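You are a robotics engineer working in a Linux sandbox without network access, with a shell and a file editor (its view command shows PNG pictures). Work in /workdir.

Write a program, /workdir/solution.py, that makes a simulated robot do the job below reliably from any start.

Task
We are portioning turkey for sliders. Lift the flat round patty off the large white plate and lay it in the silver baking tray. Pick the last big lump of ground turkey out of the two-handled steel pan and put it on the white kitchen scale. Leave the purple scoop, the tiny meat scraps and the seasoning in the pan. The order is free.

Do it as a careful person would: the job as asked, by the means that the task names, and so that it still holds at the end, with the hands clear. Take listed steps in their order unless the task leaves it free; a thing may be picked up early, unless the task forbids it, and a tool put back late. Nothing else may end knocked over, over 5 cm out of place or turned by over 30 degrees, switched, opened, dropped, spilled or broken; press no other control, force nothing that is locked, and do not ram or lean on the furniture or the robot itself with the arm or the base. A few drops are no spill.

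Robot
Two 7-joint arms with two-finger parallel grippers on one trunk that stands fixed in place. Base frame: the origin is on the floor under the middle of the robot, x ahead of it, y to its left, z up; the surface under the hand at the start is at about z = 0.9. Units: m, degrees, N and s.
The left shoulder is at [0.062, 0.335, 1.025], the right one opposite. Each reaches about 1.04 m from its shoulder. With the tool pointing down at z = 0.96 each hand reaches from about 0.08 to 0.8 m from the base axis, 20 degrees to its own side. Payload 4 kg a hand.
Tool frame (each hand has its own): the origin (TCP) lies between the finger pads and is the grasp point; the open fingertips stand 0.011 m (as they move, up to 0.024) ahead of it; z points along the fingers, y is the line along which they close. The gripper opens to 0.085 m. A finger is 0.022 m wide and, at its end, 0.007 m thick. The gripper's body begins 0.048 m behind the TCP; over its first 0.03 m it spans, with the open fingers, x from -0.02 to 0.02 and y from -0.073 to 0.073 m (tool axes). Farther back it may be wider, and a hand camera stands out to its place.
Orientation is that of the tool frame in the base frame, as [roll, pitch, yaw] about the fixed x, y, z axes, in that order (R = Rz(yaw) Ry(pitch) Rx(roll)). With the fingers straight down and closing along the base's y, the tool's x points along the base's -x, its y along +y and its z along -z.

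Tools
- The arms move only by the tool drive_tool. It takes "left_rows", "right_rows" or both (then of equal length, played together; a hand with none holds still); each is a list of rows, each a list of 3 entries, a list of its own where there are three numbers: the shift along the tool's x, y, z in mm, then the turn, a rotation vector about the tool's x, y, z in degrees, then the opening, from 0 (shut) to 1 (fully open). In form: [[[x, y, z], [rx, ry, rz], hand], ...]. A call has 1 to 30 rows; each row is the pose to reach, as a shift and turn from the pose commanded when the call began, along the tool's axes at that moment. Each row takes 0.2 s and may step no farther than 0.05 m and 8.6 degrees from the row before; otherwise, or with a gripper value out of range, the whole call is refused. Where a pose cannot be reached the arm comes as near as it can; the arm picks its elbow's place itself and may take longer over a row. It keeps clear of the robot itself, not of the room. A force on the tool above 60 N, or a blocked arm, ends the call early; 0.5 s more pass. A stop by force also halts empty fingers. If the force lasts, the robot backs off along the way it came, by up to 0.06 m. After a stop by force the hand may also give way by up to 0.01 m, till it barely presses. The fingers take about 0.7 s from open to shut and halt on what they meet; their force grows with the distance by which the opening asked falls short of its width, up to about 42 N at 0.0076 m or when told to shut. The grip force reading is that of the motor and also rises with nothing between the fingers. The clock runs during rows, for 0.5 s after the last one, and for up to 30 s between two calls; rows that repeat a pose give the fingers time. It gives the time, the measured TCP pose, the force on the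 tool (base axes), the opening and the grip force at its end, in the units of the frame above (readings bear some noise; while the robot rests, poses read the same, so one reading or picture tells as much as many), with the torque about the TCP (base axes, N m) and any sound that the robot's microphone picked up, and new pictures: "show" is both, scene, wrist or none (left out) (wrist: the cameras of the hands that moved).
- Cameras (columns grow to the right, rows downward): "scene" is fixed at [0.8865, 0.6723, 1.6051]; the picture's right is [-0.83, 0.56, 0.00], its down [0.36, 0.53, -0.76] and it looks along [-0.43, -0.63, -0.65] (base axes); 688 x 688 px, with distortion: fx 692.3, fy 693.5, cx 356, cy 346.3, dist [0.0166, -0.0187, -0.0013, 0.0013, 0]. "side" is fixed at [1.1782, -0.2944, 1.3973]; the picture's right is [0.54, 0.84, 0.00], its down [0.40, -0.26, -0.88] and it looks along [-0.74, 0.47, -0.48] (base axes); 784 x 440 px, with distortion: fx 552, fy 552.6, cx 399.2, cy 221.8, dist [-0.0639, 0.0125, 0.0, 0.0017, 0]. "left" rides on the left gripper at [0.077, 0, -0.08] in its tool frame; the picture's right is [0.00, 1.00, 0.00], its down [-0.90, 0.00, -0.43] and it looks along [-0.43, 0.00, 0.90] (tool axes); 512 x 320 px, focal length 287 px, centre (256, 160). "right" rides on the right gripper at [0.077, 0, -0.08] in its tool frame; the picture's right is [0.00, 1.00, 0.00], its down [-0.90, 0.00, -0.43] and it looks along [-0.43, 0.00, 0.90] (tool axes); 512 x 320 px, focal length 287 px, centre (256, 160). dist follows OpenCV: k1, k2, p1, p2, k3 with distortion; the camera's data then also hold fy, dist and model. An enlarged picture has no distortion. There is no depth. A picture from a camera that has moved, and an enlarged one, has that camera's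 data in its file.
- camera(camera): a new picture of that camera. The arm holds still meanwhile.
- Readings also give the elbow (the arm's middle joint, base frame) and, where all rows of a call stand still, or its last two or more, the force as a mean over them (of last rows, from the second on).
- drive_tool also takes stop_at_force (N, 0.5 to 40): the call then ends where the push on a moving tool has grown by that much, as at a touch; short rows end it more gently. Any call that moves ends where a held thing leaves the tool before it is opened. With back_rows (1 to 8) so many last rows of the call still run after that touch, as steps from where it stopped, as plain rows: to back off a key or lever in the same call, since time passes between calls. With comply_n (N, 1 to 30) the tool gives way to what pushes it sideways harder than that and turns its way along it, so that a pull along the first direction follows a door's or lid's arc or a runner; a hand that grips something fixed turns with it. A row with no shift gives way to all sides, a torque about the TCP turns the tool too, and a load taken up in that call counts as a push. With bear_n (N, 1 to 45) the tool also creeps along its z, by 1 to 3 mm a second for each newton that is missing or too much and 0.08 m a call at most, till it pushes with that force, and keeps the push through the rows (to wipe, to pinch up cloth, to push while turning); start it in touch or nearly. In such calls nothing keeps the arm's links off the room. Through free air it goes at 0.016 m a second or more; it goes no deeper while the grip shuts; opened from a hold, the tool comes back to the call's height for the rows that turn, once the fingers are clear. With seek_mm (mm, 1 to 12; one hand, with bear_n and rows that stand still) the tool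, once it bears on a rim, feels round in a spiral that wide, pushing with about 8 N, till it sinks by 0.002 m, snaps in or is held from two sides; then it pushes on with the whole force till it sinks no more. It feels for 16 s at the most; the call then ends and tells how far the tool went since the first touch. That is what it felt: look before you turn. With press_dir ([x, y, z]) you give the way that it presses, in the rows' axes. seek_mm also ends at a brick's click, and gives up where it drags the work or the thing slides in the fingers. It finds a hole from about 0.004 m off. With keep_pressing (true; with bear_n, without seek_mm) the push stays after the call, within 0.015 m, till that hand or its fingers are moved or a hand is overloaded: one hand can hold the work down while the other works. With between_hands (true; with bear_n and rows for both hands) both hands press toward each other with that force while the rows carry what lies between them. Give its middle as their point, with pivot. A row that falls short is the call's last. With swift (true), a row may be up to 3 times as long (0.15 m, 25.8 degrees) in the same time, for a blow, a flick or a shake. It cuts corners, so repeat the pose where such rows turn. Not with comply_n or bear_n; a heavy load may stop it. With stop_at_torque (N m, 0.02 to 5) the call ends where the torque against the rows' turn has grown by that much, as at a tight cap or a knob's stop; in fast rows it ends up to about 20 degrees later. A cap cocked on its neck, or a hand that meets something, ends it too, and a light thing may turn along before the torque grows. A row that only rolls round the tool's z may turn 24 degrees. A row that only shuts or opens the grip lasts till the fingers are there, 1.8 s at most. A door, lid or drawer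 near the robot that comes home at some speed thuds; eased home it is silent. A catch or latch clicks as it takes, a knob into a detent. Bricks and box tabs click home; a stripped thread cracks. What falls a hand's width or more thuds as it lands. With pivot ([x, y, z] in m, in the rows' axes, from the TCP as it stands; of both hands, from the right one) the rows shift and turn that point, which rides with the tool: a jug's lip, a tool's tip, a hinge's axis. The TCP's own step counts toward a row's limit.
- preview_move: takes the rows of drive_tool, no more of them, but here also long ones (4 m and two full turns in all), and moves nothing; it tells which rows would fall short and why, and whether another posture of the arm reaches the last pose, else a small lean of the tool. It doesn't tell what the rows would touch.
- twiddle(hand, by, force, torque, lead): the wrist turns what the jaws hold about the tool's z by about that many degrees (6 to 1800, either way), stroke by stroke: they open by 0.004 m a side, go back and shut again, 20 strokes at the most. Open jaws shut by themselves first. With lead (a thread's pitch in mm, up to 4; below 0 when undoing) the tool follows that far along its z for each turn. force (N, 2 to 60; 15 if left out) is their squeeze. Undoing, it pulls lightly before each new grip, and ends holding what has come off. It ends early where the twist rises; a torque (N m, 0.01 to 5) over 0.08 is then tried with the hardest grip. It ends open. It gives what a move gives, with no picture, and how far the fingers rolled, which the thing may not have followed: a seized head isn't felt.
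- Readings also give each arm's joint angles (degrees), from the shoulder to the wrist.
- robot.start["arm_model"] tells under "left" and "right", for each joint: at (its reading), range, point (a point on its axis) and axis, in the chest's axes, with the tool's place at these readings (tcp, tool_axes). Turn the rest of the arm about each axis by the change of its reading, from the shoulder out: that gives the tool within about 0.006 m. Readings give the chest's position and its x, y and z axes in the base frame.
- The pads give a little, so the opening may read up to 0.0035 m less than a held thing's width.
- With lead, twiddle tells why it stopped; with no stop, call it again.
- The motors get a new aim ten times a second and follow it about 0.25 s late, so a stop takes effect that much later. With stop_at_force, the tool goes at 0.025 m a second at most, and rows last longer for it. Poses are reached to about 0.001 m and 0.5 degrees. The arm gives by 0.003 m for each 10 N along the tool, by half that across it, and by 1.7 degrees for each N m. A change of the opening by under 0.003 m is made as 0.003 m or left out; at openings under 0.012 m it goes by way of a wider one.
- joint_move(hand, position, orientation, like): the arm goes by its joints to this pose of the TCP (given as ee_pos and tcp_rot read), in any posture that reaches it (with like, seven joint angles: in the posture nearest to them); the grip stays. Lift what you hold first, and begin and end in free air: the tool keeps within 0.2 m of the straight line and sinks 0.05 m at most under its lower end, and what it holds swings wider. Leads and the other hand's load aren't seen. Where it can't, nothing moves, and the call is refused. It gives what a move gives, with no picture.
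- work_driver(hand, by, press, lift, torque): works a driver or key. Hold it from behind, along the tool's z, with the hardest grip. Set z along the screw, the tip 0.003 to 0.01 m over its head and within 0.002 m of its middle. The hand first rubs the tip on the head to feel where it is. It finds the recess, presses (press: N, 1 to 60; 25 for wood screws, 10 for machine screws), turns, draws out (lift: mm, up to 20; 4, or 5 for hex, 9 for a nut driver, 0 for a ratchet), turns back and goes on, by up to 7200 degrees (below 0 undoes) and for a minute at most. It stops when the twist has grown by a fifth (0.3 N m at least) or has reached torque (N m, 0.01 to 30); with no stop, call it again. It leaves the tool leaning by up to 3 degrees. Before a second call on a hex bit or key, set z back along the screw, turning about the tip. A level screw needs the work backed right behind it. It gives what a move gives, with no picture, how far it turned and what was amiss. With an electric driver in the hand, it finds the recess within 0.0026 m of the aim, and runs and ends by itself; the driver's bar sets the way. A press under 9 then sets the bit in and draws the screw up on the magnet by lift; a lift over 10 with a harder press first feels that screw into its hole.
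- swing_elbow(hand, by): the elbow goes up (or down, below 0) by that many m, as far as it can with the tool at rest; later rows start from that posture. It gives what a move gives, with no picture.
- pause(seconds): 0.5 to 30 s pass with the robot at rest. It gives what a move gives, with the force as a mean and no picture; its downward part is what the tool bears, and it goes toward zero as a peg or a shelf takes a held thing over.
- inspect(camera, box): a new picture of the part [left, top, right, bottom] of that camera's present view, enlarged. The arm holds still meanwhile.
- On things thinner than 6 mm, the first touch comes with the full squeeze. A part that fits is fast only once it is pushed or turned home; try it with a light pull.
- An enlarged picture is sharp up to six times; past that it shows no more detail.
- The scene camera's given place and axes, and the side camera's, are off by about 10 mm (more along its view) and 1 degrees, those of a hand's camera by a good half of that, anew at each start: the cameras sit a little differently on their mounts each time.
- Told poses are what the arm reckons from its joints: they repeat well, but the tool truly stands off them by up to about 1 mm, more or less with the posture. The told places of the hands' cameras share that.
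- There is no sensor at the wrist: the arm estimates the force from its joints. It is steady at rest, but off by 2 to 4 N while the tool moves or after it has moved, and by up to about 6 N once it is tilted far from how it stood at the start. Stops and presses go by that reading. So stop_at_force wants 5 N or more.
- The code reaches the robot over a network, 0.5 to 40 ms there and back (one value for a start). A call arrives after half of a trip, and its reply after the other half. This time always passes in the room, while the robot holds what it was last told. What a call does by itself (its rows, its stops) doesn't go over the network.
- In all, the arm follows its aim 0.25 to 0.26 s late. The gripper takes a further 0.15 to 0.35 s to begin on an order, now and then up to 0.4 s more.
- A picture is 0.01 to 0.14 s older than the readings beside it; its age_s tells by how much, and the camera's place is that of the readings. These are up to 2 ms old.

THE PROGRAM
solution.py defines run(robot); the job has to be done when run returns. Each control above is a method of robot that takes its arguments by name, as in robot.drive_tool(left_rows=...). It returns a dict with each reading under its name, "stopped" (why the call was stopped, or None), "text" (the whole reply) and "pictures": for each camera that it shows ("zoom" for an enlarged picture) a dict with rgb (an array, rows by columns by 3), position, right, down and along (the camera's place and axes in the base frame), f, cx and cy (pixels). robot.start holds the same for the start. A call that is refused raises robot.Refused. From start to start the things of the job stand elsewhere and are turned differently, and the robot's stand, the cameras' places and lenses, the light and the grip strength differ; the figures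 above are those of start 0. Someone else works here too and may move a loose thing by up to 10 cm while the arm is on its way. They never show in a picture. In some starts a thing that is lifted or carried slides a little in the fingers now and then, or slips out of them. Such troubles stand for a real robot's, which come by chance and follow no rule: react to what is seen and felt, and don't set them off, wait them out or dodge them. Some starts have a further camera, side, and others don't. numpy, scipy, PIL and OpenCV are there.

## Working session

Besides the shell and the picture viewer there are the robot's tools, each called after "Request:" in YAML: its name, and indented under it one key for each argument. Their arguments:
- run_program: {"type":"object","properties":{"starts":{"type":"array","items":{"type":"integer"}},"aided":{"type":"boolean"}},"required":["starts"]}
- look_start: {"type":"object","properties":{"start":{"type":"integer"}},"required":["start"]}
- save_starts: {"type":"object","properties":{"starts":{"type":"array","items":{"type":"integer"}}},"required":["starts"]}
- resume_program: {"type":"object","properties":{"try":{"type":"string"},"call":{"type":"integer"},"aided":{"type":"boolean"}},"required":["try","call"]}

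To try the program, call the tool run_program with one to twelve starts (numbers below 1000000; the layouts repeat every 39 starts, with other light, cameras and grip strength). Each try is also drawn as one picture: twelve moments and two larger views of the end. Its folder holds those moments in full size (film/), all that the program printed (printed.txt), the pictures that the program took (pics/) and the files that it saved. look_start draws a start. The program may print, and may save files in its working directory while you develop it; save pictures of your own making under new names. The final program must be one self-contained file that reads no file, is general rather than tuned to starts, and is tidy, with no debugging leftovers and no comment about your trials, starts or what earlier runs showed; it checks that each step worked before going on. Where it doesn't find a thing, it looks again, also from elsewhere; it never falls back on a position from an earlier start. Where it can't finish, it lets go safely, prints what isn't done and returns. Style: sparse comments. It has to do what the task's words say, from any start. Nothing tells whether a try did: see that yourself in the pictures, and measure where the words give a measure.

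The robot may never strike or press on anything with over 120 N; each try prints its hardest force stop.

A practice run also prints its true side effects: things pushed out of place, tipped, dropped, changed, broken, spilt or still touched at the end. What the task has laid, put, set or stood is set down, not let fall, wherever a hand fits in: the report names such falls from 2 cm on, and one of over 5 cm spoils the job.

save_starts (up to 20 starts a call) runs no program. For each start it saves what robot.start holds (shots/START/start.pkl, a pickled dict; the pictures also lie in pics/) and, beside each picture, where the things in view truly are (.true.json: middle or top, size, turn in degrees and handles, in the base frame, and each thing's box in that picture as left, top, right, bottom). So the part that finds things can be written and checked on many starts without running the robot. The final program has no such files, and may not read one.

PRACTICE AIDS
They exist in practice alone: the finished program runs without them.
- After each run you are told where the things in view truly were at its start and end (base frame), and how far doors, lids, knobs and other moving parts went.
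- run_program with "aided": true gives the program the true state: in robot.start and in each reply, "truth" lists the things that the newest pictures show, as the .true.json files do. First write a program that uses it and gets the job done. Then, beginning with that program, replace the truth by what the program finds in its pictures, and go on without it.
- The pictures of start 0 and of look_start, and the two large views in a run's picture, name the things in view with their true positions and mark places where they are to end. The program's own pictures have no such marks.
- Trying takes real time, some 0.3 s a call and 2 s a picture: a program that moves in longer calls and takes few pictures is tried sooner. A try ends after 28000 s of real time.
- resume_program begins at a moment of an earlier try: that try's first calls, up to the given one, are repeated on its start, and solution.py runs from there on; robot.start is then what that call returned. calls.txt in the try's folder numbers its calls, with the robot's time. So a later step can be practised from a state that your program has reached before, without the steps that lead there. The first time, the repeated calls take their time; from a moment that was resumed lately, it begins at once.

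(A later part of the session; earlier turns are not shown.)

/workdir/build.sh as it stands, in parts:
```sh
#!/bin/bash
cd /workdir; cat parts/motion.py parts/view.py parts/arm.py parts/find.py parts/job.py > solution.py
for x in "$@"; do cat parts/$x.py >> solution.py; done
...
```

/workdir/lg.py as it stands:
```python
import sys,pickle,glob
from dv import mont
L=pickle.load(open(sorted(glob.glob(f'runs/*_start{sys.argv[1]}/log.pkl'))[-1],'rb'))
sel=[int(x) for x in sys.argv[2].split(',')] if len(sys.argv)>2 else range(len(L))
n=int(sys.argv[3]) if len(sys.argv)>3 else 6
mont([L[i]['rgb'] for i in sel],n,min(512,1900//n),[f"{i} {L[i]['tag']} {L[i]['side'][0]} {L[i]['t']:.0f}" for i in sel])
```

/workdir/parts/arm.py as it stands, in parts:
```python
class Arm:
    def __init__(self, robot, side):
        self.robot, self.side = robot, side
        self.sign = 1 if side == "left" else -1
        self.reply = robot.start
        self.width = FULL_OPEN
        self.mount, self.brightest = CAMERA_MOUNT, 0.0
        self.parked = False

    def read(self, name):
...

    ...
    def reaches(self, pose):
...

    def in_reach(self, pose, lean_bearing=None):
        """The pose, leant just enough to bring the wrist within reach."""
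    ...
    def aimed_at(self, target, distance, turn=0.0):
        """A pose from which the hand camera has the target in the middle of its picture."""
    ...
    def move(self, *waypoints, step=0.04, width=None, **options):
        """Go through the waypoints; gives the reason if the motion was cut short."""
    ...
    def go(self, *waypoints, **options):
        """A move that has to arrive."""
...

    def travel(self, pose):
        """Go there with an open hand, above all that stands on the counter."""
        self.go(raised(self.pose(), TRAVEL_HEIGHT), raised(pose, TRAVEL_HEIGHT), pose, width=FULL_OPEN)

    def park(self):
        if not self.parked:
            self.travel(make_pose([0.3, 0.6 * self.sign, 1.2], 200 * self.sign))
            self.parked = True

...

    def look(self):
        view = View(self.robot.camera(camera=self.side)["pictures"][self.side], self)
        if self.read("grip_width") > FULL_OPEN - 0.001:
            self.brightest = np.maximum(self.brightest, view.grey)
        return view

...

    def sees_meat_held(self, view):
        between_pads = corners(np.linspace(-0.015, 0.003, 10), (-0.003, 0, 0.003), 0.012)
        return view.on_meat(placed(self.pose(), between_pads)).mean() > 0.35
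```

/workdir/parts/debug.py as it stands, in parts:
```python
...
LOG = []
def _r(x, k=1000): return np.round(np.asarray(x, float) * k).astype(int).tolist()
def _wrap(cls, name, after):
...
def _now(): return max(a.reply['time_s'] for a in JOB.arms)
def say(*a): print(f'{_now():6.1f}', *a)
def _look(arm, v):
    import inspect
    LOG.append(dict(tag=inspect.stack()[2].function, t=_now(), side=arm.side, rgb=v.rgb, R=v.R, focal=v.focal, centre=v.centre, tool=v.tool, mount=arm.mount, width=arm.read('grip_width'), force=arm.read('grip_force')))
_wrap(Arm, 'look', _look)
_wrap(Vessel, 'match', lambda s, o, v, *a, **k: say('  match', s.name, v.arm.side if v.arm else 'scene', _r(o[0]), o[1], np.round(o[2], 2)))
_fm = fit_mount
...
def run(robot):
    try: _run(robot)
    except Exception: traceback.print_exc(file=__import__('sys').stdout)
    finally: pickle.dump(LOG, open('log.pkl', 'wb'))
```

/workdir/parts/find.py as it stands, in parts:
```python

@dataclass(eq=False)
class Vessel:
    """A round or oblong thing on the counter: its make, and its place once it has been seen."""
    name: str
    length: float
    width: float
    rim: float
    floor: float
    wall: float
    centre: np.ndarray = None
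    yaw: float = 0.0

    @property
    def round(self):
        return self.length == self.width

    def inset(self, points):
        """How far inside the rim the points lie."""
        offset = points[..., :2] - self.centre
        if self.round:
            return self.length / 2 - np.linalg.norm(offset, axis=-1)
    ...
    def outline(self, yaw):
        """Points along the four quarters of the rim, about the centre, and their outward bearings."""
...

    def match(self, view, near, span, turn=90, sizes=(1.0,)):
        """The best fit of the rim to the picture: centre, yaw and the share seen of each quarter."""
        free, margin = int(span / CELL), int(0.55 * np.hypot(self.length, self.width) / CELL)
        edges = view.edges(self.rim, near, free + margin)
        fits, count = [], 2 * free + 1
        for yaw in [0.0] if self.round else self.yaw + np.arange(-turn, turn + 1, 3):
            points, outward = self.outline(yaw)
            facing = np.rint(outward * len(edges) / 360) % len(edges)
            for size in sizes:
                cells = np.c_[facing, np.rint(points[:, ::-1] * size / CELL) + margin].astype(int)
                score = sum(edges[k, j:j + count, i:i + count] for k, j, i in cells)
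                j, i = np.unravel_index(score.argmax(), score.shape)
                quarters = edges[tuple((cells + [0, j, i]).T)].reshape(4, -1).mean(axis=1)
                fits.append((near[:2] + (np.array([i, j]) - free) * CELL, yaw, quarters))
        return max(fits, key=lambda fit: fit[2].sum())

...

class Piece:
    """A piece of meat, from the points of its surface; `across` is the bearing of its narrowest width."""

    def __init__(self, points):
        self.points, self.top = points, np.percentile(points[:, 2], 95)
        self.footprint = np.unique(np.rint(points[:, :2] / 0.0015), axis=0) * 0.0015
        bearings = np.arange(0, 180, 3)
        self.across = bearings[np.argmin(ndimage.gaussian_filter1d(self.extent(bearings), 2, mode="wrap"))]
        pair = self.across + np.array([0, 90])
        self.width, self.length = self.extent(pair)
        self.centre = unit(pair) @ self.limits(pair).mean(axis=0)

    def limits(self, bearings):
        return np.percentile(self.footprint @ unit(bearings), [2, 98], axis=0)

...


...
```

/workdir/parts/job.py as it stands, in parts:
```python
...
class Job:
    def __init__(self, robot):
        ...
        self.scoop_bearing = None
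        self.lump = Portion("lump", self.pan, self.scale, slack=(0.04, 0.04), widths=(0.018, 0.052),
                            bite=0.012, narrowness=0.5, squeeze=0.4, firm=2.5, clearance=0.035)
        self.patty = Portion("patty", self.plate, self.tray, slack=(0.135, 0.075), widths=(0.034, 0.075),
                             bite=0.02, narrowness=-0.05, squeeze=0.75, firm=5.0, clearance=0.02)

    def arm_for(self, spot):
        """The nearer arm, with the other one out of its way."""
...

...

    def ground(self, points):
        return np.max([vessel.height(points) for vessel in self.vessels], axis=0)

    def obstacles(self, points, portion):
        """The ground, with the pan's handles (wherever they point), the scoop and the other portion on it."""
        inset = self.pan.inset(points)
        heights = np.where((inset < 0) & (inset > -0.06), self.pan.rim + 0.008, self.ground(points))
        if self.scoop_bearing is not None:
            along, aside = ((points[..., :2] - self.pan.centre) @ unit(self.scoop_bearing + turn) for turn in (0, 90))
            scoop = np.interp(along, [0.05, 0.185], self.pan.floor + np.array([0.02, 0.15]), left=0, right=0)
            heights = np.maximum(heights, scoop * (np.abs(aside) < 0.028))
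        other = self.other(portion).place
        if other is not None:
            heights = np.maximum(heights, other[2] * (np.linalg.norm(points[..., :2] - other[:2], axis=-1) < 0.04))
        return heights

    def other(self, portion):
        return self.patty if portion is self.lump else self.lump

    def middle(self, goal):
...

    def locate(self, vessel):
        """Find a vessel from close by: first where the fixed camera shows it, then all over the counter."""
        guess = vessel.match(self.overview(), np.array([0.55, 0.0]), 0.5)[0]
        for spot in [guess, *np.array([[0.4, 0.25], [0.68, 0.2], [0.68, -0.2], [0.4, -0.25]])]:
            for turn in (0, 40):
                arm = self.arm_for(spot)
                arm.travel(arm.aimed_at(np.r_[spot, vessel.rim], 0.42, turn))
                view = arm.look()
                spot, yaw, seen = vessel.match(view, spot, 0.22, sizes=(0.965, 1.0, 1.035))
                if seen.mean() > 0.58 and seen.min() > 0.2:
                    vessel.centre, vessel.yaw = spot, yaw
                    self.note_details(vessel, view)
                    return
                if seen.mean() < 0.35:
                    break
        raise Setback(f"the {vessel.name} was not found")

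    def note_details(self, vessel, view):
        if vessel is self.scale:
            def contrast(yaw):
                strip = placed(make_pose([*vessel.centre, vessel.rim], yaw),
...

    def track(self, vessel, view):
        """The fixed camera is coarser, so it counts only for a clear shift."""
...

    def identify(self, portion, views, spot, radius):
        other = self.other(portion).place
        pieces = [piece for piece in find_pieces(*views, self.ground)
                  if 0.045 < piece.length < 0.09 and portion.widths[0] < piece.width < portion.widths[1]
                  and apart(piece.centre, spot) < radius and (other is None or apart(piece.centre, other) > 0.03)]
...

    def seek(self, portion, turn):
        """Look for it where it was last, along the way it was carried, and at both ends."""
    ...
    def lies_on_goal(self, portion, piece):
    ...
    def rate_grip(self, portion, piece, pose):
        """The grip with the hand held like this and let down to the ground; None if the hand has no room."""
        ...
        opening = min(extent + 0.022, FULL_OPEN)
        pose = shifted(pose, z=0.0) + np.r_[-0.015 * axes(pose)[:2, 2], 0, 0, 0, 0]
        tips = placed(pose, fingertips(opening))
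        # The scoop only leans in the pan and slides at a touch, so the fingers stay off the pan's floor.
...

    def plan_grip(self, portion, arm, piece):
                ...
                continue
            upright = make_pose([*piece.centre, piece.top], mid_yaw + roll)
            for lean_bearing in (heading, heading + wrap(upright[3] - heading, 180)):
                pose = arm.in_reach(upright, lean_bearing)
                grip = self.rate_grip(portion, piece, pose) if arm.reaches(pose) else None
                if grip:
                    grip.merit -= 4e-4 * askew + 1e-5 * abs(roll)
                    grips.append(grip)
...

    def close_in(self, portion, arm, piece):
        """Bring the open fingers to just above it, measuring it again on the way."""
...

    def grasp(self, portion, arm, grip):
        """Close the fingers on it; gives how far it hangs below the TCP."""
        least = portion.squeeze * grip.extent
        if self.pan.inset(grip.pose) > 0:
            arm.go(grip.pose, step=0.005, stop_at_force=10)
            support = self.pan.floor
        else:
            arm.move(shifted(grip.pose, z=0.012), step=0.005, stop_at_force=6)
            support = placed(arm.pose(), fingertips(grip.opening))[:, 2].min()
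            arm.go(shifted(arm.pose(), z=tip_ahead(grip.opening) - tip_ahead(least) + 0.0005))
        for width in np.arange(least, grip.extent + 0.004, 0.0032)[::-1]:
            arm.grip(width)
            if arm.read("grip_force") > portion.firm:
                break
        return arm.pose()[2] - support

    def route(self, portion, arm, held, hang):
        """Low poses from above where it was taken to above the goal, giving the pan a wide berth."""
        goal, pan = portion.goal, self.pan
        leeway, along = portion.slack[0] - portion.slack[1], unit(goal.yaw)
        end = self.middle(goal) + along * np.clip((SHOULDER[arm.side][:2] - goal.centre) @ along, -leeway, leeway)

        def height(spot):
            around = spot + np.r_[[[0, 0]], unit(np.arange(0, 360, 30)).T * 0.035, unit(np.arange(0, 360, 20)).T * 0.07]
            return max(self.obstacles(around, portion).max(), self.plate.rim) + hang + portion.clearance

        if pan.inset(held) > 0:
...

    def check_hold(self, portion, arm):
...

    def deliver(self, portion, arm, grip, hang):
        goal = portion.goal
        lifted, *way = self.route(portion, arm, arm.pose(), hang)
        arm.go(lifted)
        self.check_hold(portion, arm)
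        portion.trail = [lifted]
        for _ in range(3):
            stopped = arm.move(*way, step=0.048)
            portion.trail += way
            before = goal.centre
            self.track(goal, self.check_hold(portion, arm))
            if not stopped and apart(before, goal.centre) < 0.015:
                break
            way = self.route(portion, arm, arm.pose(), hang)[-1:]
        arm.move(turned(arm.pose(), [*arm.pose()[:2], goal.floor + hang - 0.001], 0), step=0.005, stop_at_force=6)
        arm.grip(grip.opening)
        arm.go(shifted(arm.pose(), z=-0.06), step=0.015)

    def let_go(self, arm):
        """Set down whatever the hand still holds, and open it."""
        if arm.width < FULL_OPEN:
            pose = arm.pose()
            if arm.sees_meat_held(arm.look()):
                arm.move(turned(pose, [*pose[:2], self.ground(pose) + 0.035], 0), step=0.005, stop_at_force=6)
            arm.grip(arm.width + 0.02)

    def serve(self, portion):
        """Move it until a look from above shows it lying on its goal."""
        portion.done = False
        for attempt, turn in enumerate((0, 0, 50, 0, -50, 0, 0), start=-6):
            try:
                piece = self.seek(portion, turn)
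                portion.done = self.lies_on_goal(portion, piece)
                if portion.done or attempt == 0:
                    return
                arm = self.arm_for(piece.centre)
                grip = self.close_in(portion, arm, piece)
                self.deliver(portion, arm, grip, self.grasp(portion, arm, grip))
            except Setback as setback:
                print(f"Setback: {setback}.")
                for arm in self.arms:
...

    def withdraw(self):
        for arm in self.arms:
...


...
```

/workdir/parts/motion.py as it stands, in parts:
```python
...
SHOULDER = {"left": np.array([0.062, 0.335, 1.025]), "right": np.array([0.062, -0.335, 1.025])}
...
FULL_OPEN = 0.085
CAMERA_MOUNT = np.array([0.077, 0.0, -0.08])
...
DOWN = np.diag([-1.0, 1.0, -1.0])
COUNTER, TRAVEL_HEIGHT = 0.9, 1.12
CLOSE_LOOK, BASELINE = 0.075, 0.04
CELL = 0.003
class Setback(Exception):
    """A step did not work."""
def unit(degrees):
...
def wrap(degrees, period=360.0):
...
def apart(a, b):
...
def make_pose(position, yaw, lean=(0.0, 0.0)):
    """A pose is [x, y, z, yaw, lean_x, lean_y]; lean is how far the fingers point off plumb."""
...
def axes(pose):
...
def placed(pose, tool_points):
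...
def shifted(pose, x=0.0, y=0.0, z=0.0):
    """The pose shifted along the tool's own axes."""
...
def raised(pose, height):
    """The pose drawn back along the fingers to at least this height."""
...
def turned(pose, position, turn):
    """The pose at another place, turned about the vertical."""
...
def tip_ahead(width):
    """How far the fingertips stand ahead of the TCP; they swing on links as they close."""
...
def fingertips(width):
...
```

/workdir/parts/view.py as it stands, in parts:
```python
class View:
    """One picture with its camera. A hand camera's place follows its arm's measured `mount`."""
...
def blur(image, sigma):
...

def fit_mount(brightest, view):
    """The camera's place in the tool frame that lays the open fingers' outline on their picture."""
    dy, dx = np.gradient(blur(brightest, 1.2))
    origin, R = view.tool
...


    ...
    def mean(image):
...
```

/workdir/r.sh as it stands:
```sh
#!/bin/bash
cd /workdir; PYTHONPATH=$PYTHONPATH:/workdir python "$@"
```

```bash
cd /workdir && python - <<'E'
import re
def sub(f,a,b):
    s=open(f).read(); assert s.count(a)==1,(f,a,s.count(a)); open(f,'w').write(s.replace(a,b))
def cut(f,a,b,new):
    s=open(f).read(); i=s.index(a); j=s.index(b,i) if b else len(s); open(f,'w').write(s[:i]+new+s[j:])
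A='parts/arm.py'; V='parts/view.py'; F='parts/find.py'; J='parts/job.py'
sub(A,"""        self.mount, self.brightest = CAMERA_MOUNT, 0.0
        self.parked = False
""","""        self.mount = CAMERA_MOUNT
        self.parked = self.loaded = False
""")
cut(A,"    def travel","    def park",'''    def travel(self, pose):
        """Go there with an open hand, above all that stands on the counter."""
        if self.width < FULL_OPEN:
            self.go(raised(self.pose(), TRAVEL_HEIGHT))
        self.go(raised(self.pose(), TRAVEL_HEIGHT), raised(pose, TRAVEL_HEIGHT), pose, width=FULL_OPEN)

''')
cut(A,"    def look","    def sees_meat_held",'''    def touch_down(self, pose):
        self.move(pose, step=0.005, stop_at_force=6)

    def look(self, settle=False):
        if settle:
            self.reply = self.robot.pause(seconds=0.5)
        return View(self.robot.camera(camera=self.side)["pictures"][self.side], self)

    def stereo_pair(self, pose):
        views = []
        for offset in (-BASELINE / 2, BASELINE / 2):
            self.go(shifted(pose, y=offset))
            views.append(self.look(settle=True))
        return views

''')
sub(V,"def fit_mount(brightest, view):","def fit_mount(view):")
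sub(V,"blur(brightest, 1.2)","blur(view.grey, 1.2)")
sub(F,"    yaw: float = 0.0\n","    yaw: float = 0.0\n    overview_error: tuple = (0.0, 0.0)\n")
cut(F,"    def match","class Piece",'''    def match(self, view, near, span, turn=90):
        """The best fit of the rim to the edges in the picture."""
        free, margin = int(span / CELL), int(np.hypot(self.length, self.width) / 2 / CELL) + 1
        edges = view.edges(self.rim, near, free + margin)
        fits, count = [], 2 * free + 1
        for yaw in [0.0] if self.round else self.yaw + np.arange(-turn, turn + 1, 3):
            points, outward = self.outline(yaw)
            facing = np.rint(outward * len(edges) / 360) % len(edges)
            cells = np.c_[facing, np.rint(points[:, ::-1] / CELL) + margin].astype(int)
            score = sum(edges[k, j:j + count, i:i + count] for k, j, i in cells)
            j, i = np.unravel_index(score.argmax(), score.shape)
            quarters = edges[tuple((cells + [0, j, i]).T)].reshape(4, -1).mean(axis=1)
            fits.append(Fit(quarters.mean(), quarters.min(), near[:2] + (np.array([i, j]) - free) * CELL, yaw, view))
        return max(fits, key=lambda fit: fit.seen)

    def follow(self, views):
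        """Take a new place for it, if the picture that shows it best fits that clearly better than the old one."""
        fit = max((self.match(view, self.centre, 0.14, turn=24) for view in views), key=lambda fit: fit.seen)
        if fit.seen > 0.5 and fit.seen > self.match(fit.view, self.centre, 0.01, turn=3).seen + 0.1:
            self.centre, self.yaw = fit.centre, fit.yaw


''')
sub(F,"\n\n@dataclass(eq=False)\nclass Vessel",'''

@dataclass
class Fit:
    seen: float         # the share of the rim that the picture shows
    weakest: float      # the same for its worst quarter
    centre: np.ndarray
    yaw: float
    view: View


@dataclass(eq=False)
class Vessel''')
cut(J,"    def arm_for","    def ground",'''    def alone(self, arm):
        for other in self.arms:
            if other is not arm:
                other.park()
        return arm

    def arm_for(self, spot):
        return self.alone(min(self.arms, key=lambda arm: apart(SHOULDER[arm.side], spot)))

    def overview(self, error=(0.0, 0.0)):
        view = View(self.robot.camera(camera="scene")["pictures"]["scene"])
        view.told = view.told - [*error, 0.0]
        return view

''')
cut(J,"    def obstacles","    def other",'''    def obstacles(self, points, portion):
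        """The ground, with the pan's handles (wherever they point) and all else that is not to be touched."""
        inset = self.pan.inset(points)
        heights = np.where((inset < 0) & (inset > -0.06), self.pan.rim + 0.008, self.ground(points))
        if self.scoop_bearing is not None:
            along, aside = ((points[..., :2] - self.pan.centre) @ unit(self.scoop_bearing + turn) for turn in (0, 90))
            scoop = np.interp(along, [0.05, 0.185], self.pan.floor + np.array([0.02, 0.15]), left=0, right=0)
            heights = np.maximum(heights, scoop * (np.abs(aside) < 0.028))
        tare_button = placed(make_pose([*self.scale.centre, self.scale.rim], self.scale.yaw), [0.086, -0.055, -0.025])
        for top, radius in ((tare_button, 0.022), (self.other(portion).place, 0.04)):
            if top is not None:
                heights = np.maximum(heights, top[2] * (np.linalg.norm(points[..., :2] - top[:2], axis=-1) < radius))
        return heights

''')
cut(J,"    def locate","    def note_details",'''    def locate(self, vessel):
        """Find a vessel from close by: first where the fixed camera shows it, then all over the counter."""
        guess = vessel.match(self.overview(), np.array([0.55, 0.0]), 0.5).centre
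        for spot in [guess, *np.array([[0.4, 0.25], [0.68, 0.2], [0.68, -0.2], [0.4, -0.25]])]:
            for turn in (0, 40):
                arm = self.arm_for(spot)
                arm.travel(arm.aimed_at(np.r_[spot, vessel.rim], 0.42, turn))
                fit = vessel.match(arm.look(), spot, 0.22)
                if fit.seen > 0.58 and fit.weakest > 0.2:
                    vessel.centre, vessel.yaw = fit.centre, fit.yaw
                    if apart(guess, fit.centre) < 0.055:
                        vessel.overview_error = guess - fit.centre
                    self.note_details(vessel, fit.view)
                    return
                if fit.seen < 0.35:
                    break
                spot = fit.centre
        raise Setback(f"the {vessel.name} was not found")

''')
cut(J,"    def track","    def identify",'''    def calibrate(self, arm):
        """Measure where the hand's camera sits, from its open fingers against the white of the scale."""
        for _ in range(3):
            mid_yaw = arm.mid_yaw(self.scale.centre)
            pose = make_pose([*self.middle(self.scale), self.scale.rim], mid_yaw + wrap(self.scale.yaw + 90 - mid_yaw, 180))
            self.alone(arm).travel(shifted(pose, x=0.06, z=-0.06))
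            mount, contrast = fit_mount(arm.look(settle=True))
            if contrast > 8:
                arm.mount = mount
                return
            self.locate(self.scale)

    def track(self, vessel, view):
        vessel.follow([view, self.overview(vessel.overview_error)])

''')
sub(J,"0.045 < piece.length < 0.09","0.045 < piece.length < 0.1")
sub(J,"widths=(0.018, 0.052)","widths=(0.022, 0.052)")
sub(J,"squeeze=0.75","squeeze=0.71")
sub(J,"""        pose = shifted(pose, z=0.0) + np.r_[-0.015 * axes(pose)[:2, 2], 0, 0, 0, 0]
""","""        # The side that faces the camera shows more, so the true middle lies a little farther off.
        pose = shifted(pose, x=-0.002)
""")
sub(J,"""            upright = make_pose([*piece.centre, piece.top], mid_yaw + roll)
            for lean_bearing in (heading, heading + wrap(upright[3] - heading, 180)):
                pose = arm.in_reach(upright, lean_bearing)
                grip = self.rate_grip(portion, piece, pose) if arm.reaches(pose) else None
""","""            upright = make_pose([*piece.centre, piece.top], mid_yaw + roll)
            for lean_bearing in (heading, heading + wrap(upright[3] - heading, 180)):
                pose = arm.in_reach(upright, lean_bearing)
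                through_middle = raised(pose - [0, 0, 0.015, 0, 0, 0], piece.top)
                grip = self.rate_grip(portion, piece, through_middle) if arm.reaches(pose) else None
""")
cut(J,"    def grasp","    def route",'''    def grasp(self, portion, arm, grip):
        """Close the fingers on it; gives how far it hangs below the TCP."""
        least = portion.squeeze * grip.extent
        if self.pan.inset(grip.pose) > 0:
            arm.go(grip.pose, step=0.005, stop_at_force=10)
            support = self.pan.floor
        else:
            # The ground is felt twice, as the wide-open fingers may first land on a slope.
            arm.go(shifted(grip.pose, z=-0.025))
            for width in (grip.extent + 0.005, least):
                arm.touch_down(shifted(arm.pose(), z=0.035))
                support = placed(arm.pose(), fingertips(arm.width))[:, 2].min()
                arm.go(shifted(arm.pose(), z=tip_ahead(arm.width) - tip_ahead(width) + (0.0005 if width == least else -0.003)))
                if width > least:
                    arm.grip(width)
        for width in np.arange(least, grip.extent + 0.001, 0.0032)[::-1]:
            arm.grip(width)
            if arm.read("grip_force") > portion.firm:
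                break
        arm.loaded = True
        return arm.pose()[2] - support

''')
sub(J,"""            return max(self.obstacles(around, portion).max(), self.plate.rim) + hang + portion.clearance
""","""            heights = self.obstacles(around, portion)
            return np.where(heights > COUNTER, heights, BOARD_TOP).max() + hang + portion.clearance
""")
sub('parts/motion.py',"COUNTER, TRAVEL_HEIGHT = 0.9, 1.12","COUNTER, BOARD_TOP, TRAVEL_HEIGHT = 0.9, 0.92, 1.12")
cut(J,"    def deliver","    def withdraw",'''    def deliver(self, portion, arm, grip, hang):
        goal = portion.goal
        lifted, *way = self.route(portion, arm, arm.pose(), hang)
        arm.go(lifted)
        portion.trail = [lifted]
        self.check_hold(portion, arm)
        for _ in range(4):
            stopped = arm.move(*way, step=0.048)
            portion.trail += way
            before = goal.centre
            self.track(goal, self.check_hold(portion, arm))
            if not stopped and apart(before, goal.centre) < 0.01:
                arm.touch_down(turned(arm.pose(), [*arm.pose()[:2], goal.floor + hang - 0.001], 0))
                arm.release(grip.opening)
                return
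            way = self.route(portion, arm, arm.pose(), hang)
        raise Setback(f"the {portion.name} could not be brought over the {goal.name}")

    def let_go(self, arm):
        """Set down whatever the hand still holds, and open it."""
        if arm.loaded:
            pose = arm.pose()
            if arm.sees_meat_held(arm.look()):
                arm.touch_down(turned(pose, [*pose[:2], self.ground(pose) + 0.035], 0))
            arm.release(arm.width + 0.025)

    def serve(self, portion):
        """Move it until a look from above shows it lying on its goal."""
        portion.done = False
        for turn in (0, 0, 50, 0, -50, 0, 0, 0):
            try:
                piece = self.seek(portion, turn)
                if self.lies_on_goal(portion, piece):
                    portion.done = True
                    return
                arm = self.arm_for(piece.centre)
                grip = self.close_in(portion, arm, piece)
                self.deliver(portion, arm, grip, self.grasp(portion, arm, grip))
            except Setback as setback:
                print(f"Setback: {setback}.")
                for arm in self.arms:
                    self.let_go(arm)

    def work(self):
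        self.locate(self.scale)
        for arm in self.arms:
            self.calibrate(arm)
        for vessel in self.vessels:
            self.locate(vessel)
        self.serve(self.lump)
        self.serve(self.patty)
        if self.lump.done:
            self.serve(self.lump)

''')
sub(A,"    def touch_down",'''    def release(self, width):
        self.grip(width)
        self.loaded = False
        self.move(shifted(self.pose(), z=-0.06), step=0.015)

    def touch_down''')
D='parts/debug.py'
sub(D,"def _look(arm, v):","def _look(arm, v, **k):")
cut(D,"_wrap(Vessel","_fp =","""_wrap(Vessel, 'match', lambda s, o, v, *a, **k: LOGS.append(f"{_now():6.1f}   match {s.name} {v.arm.side if v.arm else 'scene'} span {a[1]} {_r(o.centre)} {o.yaw} {o.seen:.2f} {o.weakest:.2f}"))
_fm = fit_mount
def fit_mount(v):
    o = _fm(v); say('  mount', v.arm.side, _r(o[0] - CAMERA_MOUNT), round(float(o[1]), 1)); return o
""")
sub(D,"def say(*a): print(f'{_now():6.1f}', *a)","LOGS = []\ndef say(*a): LOGS.append(' '.join(map(str, (f'{_now():6.1f}', *a))))\n_print = print\ndef print(*a): say(*a); _print(*a)")
sub(D,"finally: pickle.dump(LOG, open('log.pkl', 'wb'))","finally:\n        pickle.dump(LOG, open('log.pkl', 'wb')); open('log.txt', 'w').write('\\n'.join(LOGS) + '\\n')")
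E
./build.sh debug
```

```text
827 solution.py
```

Request:
run_program:
  starts: [95,28,104,205]

```text
start 95: the program ran to its end; ended at 168 s after 128 calls; force stops 0; side effects: none; picture: runs/013_start95/film.png
truly, at the start (base frame, m): turkey patty middle [0.645, -0.202, 0.915]; baking tray middle [0.312, 0.169, 0.909], turned 99.0 degrees; ground turkey lump middle [0.733, 0.097, 0.936]; kitchen scale pan top [0.33, -0.212, 0.918], turned 0.0 degrees; ground turkey scrap middle [0.615, 0.156, 0.935]; purple portion scoop middle [0.604, 0.027, 0.984], turned 45.0 degrees; ground turkey scrap middle [0.644, 0.163, 0.923]; kitchen scale middle [0.33, -0.23, 0.909], turned 0.0 degrees; parsley leaf middle [0.682, 0.187, 0.92], turned -90.0 degrees; steel mixing pan middle [0.701, 0.1, 0.969], turned -90.0 degrees; kitchen scale tare button middle [0.385, -0.316, 0.919], slid to -0.0 (shut 0.0, open 0.002); bamboo chopping board middle [0.706, 0.121, 0.908], turned -90.0 degrees; white patty plate middle [0.59, -0.234, 0.912], turned -90.0 degrees; parsley leaf middle [0.759, 0.106, 0.92], turned -90.0 degrees
truly, at the end (base frame, m): turkey patty middle [0.328, 0.107, 0.913]; baking tray middle [0.312, 0.169, 0.909], turned 99.0 degrees; ground turkey lump middle [0.333, -0.219, 0.935]; kitchen scale pan top [0.33, -0.212, 0.918], turned 0.0 degrees; kitchen scale tare button middle [0.385, -0.316, 0.919], slid to -0.0 (shut 0.0, open 0.002); slider bun middle [0.63, 0.625, 0.922]; slider bun middle [0.63, 0.704, 0.922]; side plate middle [0.63, 0.665, 0.91], turned -90.0 degrees
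truly, parts that move: kitchen scale tare button slides from 0 (shut) to 2 (open) mm: -0 at the start, -0 to -0 on the way, -0 at the end; dial turns from 0 (shut) to 355 (open) degrees: 0 at the start, 0 to 0 on the way, 0 at the end
Done: the lump on the scale.
Done: the patty on the tray.

start 28: the program ran to its end; ended at 170 s after 128 calls; force stops 0; side effects: none; picture: runs/013_start28/film.png
truly, at the start (base frame, m): turkey patty middle [0.695, -0.102, 0.915]; baking tray middle [0.35, 0.384, 0.909], turned 95.0 degrees; ground turkey lump middle [0.783, 0.197, 0.936]; kitchen scale pan top [0.38, -0.112, 0.918], turned 0.0 degrees; kitchen scale middle [0.38, -0.13, 0.909], turned 0.0 degrees; kitchen scale tare button middle [0.435, -0.216, 0.919], slid to -0.0 (shut 0.0, open 0.002); white patty plate middle [0.64, -0.134, 0.912], turned -90.0 degrees; purple portion scoop middle [0.654, 0.127, 0.984], turned 45.0 degrees; ground turkey scrap middle [0.665, 0.256, 0.935]
truly, at the end (base frame, m): turkey patty middle [0.357, 0.322, 0.913]; baking tray middle [0.35, 0.384, 0.909], turned 95.0 degrees; ground turkey lump middle [0.387, -0.11, 0.935]; kitchen scale pan top [0.38, -0.112, 0.918], turned 0.0 degrees
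truly, parts that move: kitchen scale tare button slides from 0 (shut) to 2 (open) mm: -0 at the start, -0 to -0 on the way, -0 at the end
Done: the lump on the scale.
Done: the patty on the tray.

start 104: the program ran to its end; ended at 176 s after 130 calls; force stops 0; side effects: none; picture: runs/013_start104/film.png
truly, at the start (base frame, m): turkey patty middle [0.745, -0.152, 0.915]; baking tray middle [0.436, 0.318, 0.909], turned 90.0 degrees; ground turkey lump middle [0.833, 0.148, 0.936]; kitchen scale pan top [0.43, -0.162, 0.918], turned 0.0 degrees; kitchen scale middle [0.43, -0.18, 0.909], turned 0.0 degrees; kitchen scale tare button middle [0.485, -0.266, 0.919], slid to -0.0 (shut 0.0, open 0.002); white patty plate middle [0.69, -0.183, 0.912], turned -90.0 degrees; purple portion scoop middle [0.704, 0.077, 0.984], turned 45.0 degrees; ground turkey scrap middle [0.715, 0.206, 0.935]; ground turkey scrap middle [0.744, 0.213, 0.923]; onion bit middle [0.754, 0.1, 0.921], turned -90.0 degrees; parsley leaf middle [0.752, 0.079, 0.92], turned -90.0 degrees; parsley leaf middle [0.782, 0.238, 0.92], turned -90.0 degrees; parsley leaf middle [0.761, 0.082, 0.92], turned -90.0 degrees; steel mixing pan middle [0.801, 0.15, 0.969], turned -90.0 degrees; parsley leaf middle [0.772, 0.074, 0.92], turned -90.0 degrees
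truly, at the end (base frame, m): turkey patty middle [0.444, 0.269, 0.913]; baking tray middle [0.436, 0.318, 0.909], turned 90.0 degrees; ground turkey lump middle [0.435, -0.165, 0.935]; kitchen scale pan top [0.43, -0.162, 0.918], turned 0.0 degrees
truly, parts that move: kitchen scale tare button slides from 0 (shut) to 2 (open) mm: -0 at the start, -0 to -0 on the way, -0 at the end
Done: the lump on the scale.
Done: the patty on the tray.

start 205: the program ran to its end; ended at 174 s after 130 calls; force stops 0; side effects: none; picture: runs/013_start205/film.png
truly, at the start (base frame, m): turkey patty middle [0.745, -0.152, 0.915]; baking tray middle [0.425, 0.174, 0.909], turned -96.0 degrees; ground turkey lump middle [0.833, 0.147, 0.936]; kitchen scale pan top [0.43, -0.162, 0.918], turned 0.0 degrees; kitchen scale middle [0.43, -0.18, 0.909], turned 0.0 degrees; kitchen scale tare button middle [0.485, -0.266, 0.919], slid to -0.0 (shut 0.0, open 0.002); white patty plate middle [0.69, -0.184, 0.912], turned -90.0 degrees; purple portion scoop middle [0.704, 0.077, 0.984], turned 45.0 degrees; parsley leaf middle [0.772, 0.074, 0.92], turned -90.0 degrees
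truly, at the end (base frame, m): turkey patty middle [0.425, 0.112, 0.913]; baking tray middle [0.425, 0.174, 0.909], turned -96.0 degrees; ground turkey lump middle [0.436, -0.159, 0.935]; kitchen scale pan top [0.43, -0.162, 0.918], turned 0.0 degrees
truly, parts that move: kitchen scale tare button slides from 0 (shut) to 2 (open) mm: -0 at the start, -0 to -0 on the way, -0 at the end
Done: the lump on the scale.
Done: the patty on the tray.
```

```bash
cd /workdir && ls runs | tail -5 && cat runs/013_start104/log.txt && for s in 95 28 205; do echo == $s; grep -E "mount|plan|grasp|moved|share" runs/013_start$s/log.txt | cut -c1-90; done
```

```text
012_start9
013_start104
013_start205
013_start28
013_start95
   0.0   match scale scene span 0.5 [460, -165] -90.0 0.98 0.97
  11.3   match scale right span 0.22 [430, -189] -90.0 0.96 0.92
  11.3 located scale [430, -189] 90.0 None
  21.5   mount left [2, -7, -11] 32.5
  33.3   mount right [0, -4, 6] 30.7
  33.3   match scale scene span 0.5 [463, -165] 90.0 0.82 0.51
  36.7   match scale right span 0.22 [430, -183] 90.0 0.98 0.97
  36.7 located scale [430, -183] 90.0 None
  36.7   match plate scene span 0.5 [709, -168] 0.0 0.96 0.95
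  38.4   match plate right span 0.22 [691, -186] 0.0 0.98 0.98
  38.4 located plate [691, -186] 0.0 None
  38.4   match tray scene span 0.5 [463, 315] -90.0 0.85 0.73
  47.6   match tray left span 0.22 [442, 327] -90.0 0.84 0.64
  47.6 located tray [442, 327] -90.0 None
  47.6   match pan scene span 0.5 [811, 153] 0.0 0.74 0.61
  50.8   match pan left span 0.22 [805, 147] 0.0 0.92 0.87
  50.8 located pan [805, 147] 0.0 -142.02885670250527
  57.1   match pan left span 0.14 [802, 147] 0.0 0.44 0.28
  57.1   match pan scene span 0.14 [805, 147] 0.0 0.71 0.57
  57.1   match pan scene span 0.01 [805, 147] 0.0 0.71 0.57
  57.1   pieces [([754, 375], [49, 21, 925], 87), ([838, 147], [54, 31, 959], 42), ([867, 376], [53, 17, 926], 96)]
  57.1 plan lump [832, 149, 956] [132.   22.6  -5.5] [31, 53, -11]
  59.4   share close_in 0.98 force 0.0
  64.9   pieces [([835, 141], [59, 37, 961], 36)]
  64.9 plan lump [830, 144, 956] [126.   22.3  -5.6] [37, 59, -14]
  66.8   share close_in 0.98 force 0.1
  68.8   moved left [830, 145, 956] aim z 956 
  79.9 grasp [830, 144, 956] hang 36 w 0.0144 4.3
  81.2   share sees_meat_held 1.0 force 3.4
  85.8   share sees_meat_held 1.0 force 2.0
  85.8   match scale left span 0.14 [427, -150] 93.0 0.48 0.00
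  85.8   match scale scene span 0.14 [427, -183] 90.0 0.92 0.76
  85.8   match scale scene span 0.01 [427, -183] 90.0 0.92 0.76
  88.1   moved left [430, -164, 954] aim z 953 
 104.7   match scale right span 0.14 [433, -183] 90.0 0.98 0.97
 104.7   match scale scene span 0.14 [427, -183] 90.0 0.98 0.97
 104.7   match scale scene span 0.01 [427, -183] 90.0 0.98 0.97
 104.7   pieces [([436, -165], [59, 33, 955], 171)]
 111.0   match plate right span 0.14 [691, -186] 0.0 0.98 0.98
 111.0   match plate scene span 0.14 [691, -186] 0.0 0.96 0.95
 111.0   match plate right span 0.01 [691, -186] 0.0 0.98 0.98
 111.0   pieces [([664, -39], [31, 14, 914], 78), ([747, -152], [59, 56, 922], 123)]
 111.0 plan patty [744, -154, 921] [-152.     4.9    2.6] [56, 78, 18]
 113.0   share close_in 1.0 force 0.0
 119.1   pieces [([746, -150], [63, 60, 925], 81)]
 119.1 plan patty [744, -151, 919] [-149.     4.7    2.8] [60, 82, 21]
 121.2   share close_in 1.0 force 0.1
 124.3   moved right [744, -152, 921] aim z 908 stopped in row 8 (right hand): the force on the tool changed
 128.1   moved right [744, -152, 925] aim z 892 stopped in row 3 (right hand): the force on the tool changed
 136.6 grasp [743, -152, 930] hang 23 w 0.0428 0.9
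 137.5   share sees_meat_held 1.0 force 0.8
 140.9   share sees_meat_held 1.0 force 0.7
 140.9   match tray right span 0.14 [544, 426] -66.0 0.09 0.00
 140.9   match tray scene span 0.14 [442, 327] -90.0 0.82 0.72
 140.9   match tray scene span 0.01 [442, 327] -90.0 0.82 0.72
 142.7   moved right [443, 267, 927] aim z 925 
 159.6   match tray left span 0.14 [433, 312] -90.0 0.82 0.70
 159.6   match tray scene span 0.14 [442, 327] -90.0 0.85 0.72
 159.6   match tray scene span 0.01 [442, 327] -90.0 0.85 0.72
 159.6   pieces [([450, 269], [71, 49, 923], 162)]
 171.5   match scale right span 0.14 [433, -183] 90.0 0.98 0.97
 171.5   match scale scene span 0.14 [427, -183] 90.0 0.98 0.97
 171.5   match scale scene span 0.01 [427, -183] 90.0 0.98 0.97
 171.5   pieces [([437, -165], [58, 34, 956], 171)]
 176.1 Done: the lump on the scale.
 176.1 Done: the patty on the tray.
== 95
  21.1   mount left [-1, 5, 4] 30.2
  31.7   mount right [-3, -2, -5] 43.4
  53.2 plan lump [733, 103, 948] [135.    6.2  -6.2] [31, 53, -4]
  55.5   share close_in 1.0 force 0.0
  61.0 plan lump [733, 98, 950] [126.    7.8  -2.8] [35, 57, -6]
  63.2   share close_in 0.99 force 0.1
  65.4   moved left [733, 99, 949] aim z 950 
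  73.4 grasp [733, 99, 950] hang 30 w 0.018 3.5
  74.7   share sees_meat_held 0.97 force 1.6
  78.9   share sees_meat_held 1.0 force 1.7
  81.0   moved left [333, -218, 948] aim z 947 
 104.2 plan patty [645, -203, 921] [-145.    0.    0.] [58, 80, 20]
 106.3   share close_in 1.0 force 0.1
 111.6 plan patty [644, -199, 921] [-145.    0.    0.] [59, 81, 22]
 113.5   share close_in 1.0 force 0.0
 116.5   moved right [645, -199, 919] aim z 911 stopped in row 8 (right hand): the force o
 119.6   moved right [645, -200, 924] aim z 892 stopped in row 3 (right hand): the force o
 128.3 grasp [644, -200, 929] hang 23 w 0.0424 1.5
 129.0   share sees_meat_held 1.0 force 0.9
 132.6   share sees_meat_held 0.93 force 1.0
 134.4   moved right [328, 109, 926] aim z 925 
== 28
  21.3   mount left [3, 1, -11] 16.0
  32.7   mount right [0, -3, 3] 8.2
  55.7 plan lump [783, 198, 953] [129.   12.3  -2.4] [31, 53, -7]
  58.8   share close_in 0.96 force 0.1
  64.6 plan lump [782, 196, 953] [123.   12.   -2.3] [32, 54, -8]
  67.3   share close_in 1.0 force 0.1
  69.5   moved left [782, 197, 952] aim z 953 
  77.4 grasp [782, 196, 952] hang 32 w 0.0165 3.6
  78.9   share sees_meat_held 0.9 force 2.8
  83.4   share sees_meat_held 1.0 force 1.8
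  85.7   moved left [386, -110, 950] aim z 950 
 108.3 plan patty [697, -101, 920] [-148.    0.    0.] [59, 81, 24]
 110.1   share close_in 1.0 force 0.0
 115.7 plan patty [696, -100, 920] [-148.    0.    0.] [60, 82, 22]
 117.5   share close_in 1.0 force 0.0
 120.5   moved right [696, -100, 919] aim z 910 stopped in row 8 (right hand): the force o
 123.9   moved right [696, -101, 925] aim z 892 stopped in row 3 (right hand): the force o
 132.1 grasp [696, -101, 929] hang 22 w 0.042 1.5
 133.0   share sees_meat_held 1.0 force 1.4
 136.3   share sees_meat_held 1.0 force 1.0
 137.9   moved right [356, 322, 928] aim z 924 
== 205
  21.2   mount left [-2, 4, -2] 25.6
  33.1   mount right [4, -1, 2] 8.1
  54.6 plan lump [830, 150, 956] [129.   22.4  -5.4] [31, 53, -12]
  57.2   share close_in 1.0 force 0.1
  63.4 plan lump [828, 145, 957] [120.   22.1  -5.5] [37, 59, -15]
  65.4   share close_in 0.99 force 0.0
  67.8   moved left [829, 144, 956] aim z 957 
  78.5 grasp [829, 145, 957] hang 37 w 0.0151 2.7
  79.8   share sees_meat_held 0.83 force 1.0
  83.8   share sees_meat_held 0.97 force 0.7
  86.2   moved left [431, -159, 955] aim z 954 
 108.8 plan patty [743, -149, 921] [-158.     5.1    2.1] [58, 80, 23]
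 110.6   share close_in 1.0 force 0.0
 116.2 plan patty [744, -150, 919] [-151.     5.     2.8] [61, 83, 22]
 118.9   share close_in 0.99 force 0.1
 121.9   moved right [744, -150, 922] aim z 910 stopped in row 8 (right hand): the force o
 126.0   moved right [744, -151, 926] aim z 892 stopped in row 3 (right hand): the force o
 134.5 grasp [743, -150, 930] hang 23 w 0.0439 1.7
 135.4   share sees_meat_held 1.0 force 0.6
 138.5   share sees_meat_held 1.0 force 1.2
 140.4   moved right [424, 112, 927] aim z 925 
```

```bash
cd /workdir && ./r.sh lg.py 104
```

```text
(no output)
```

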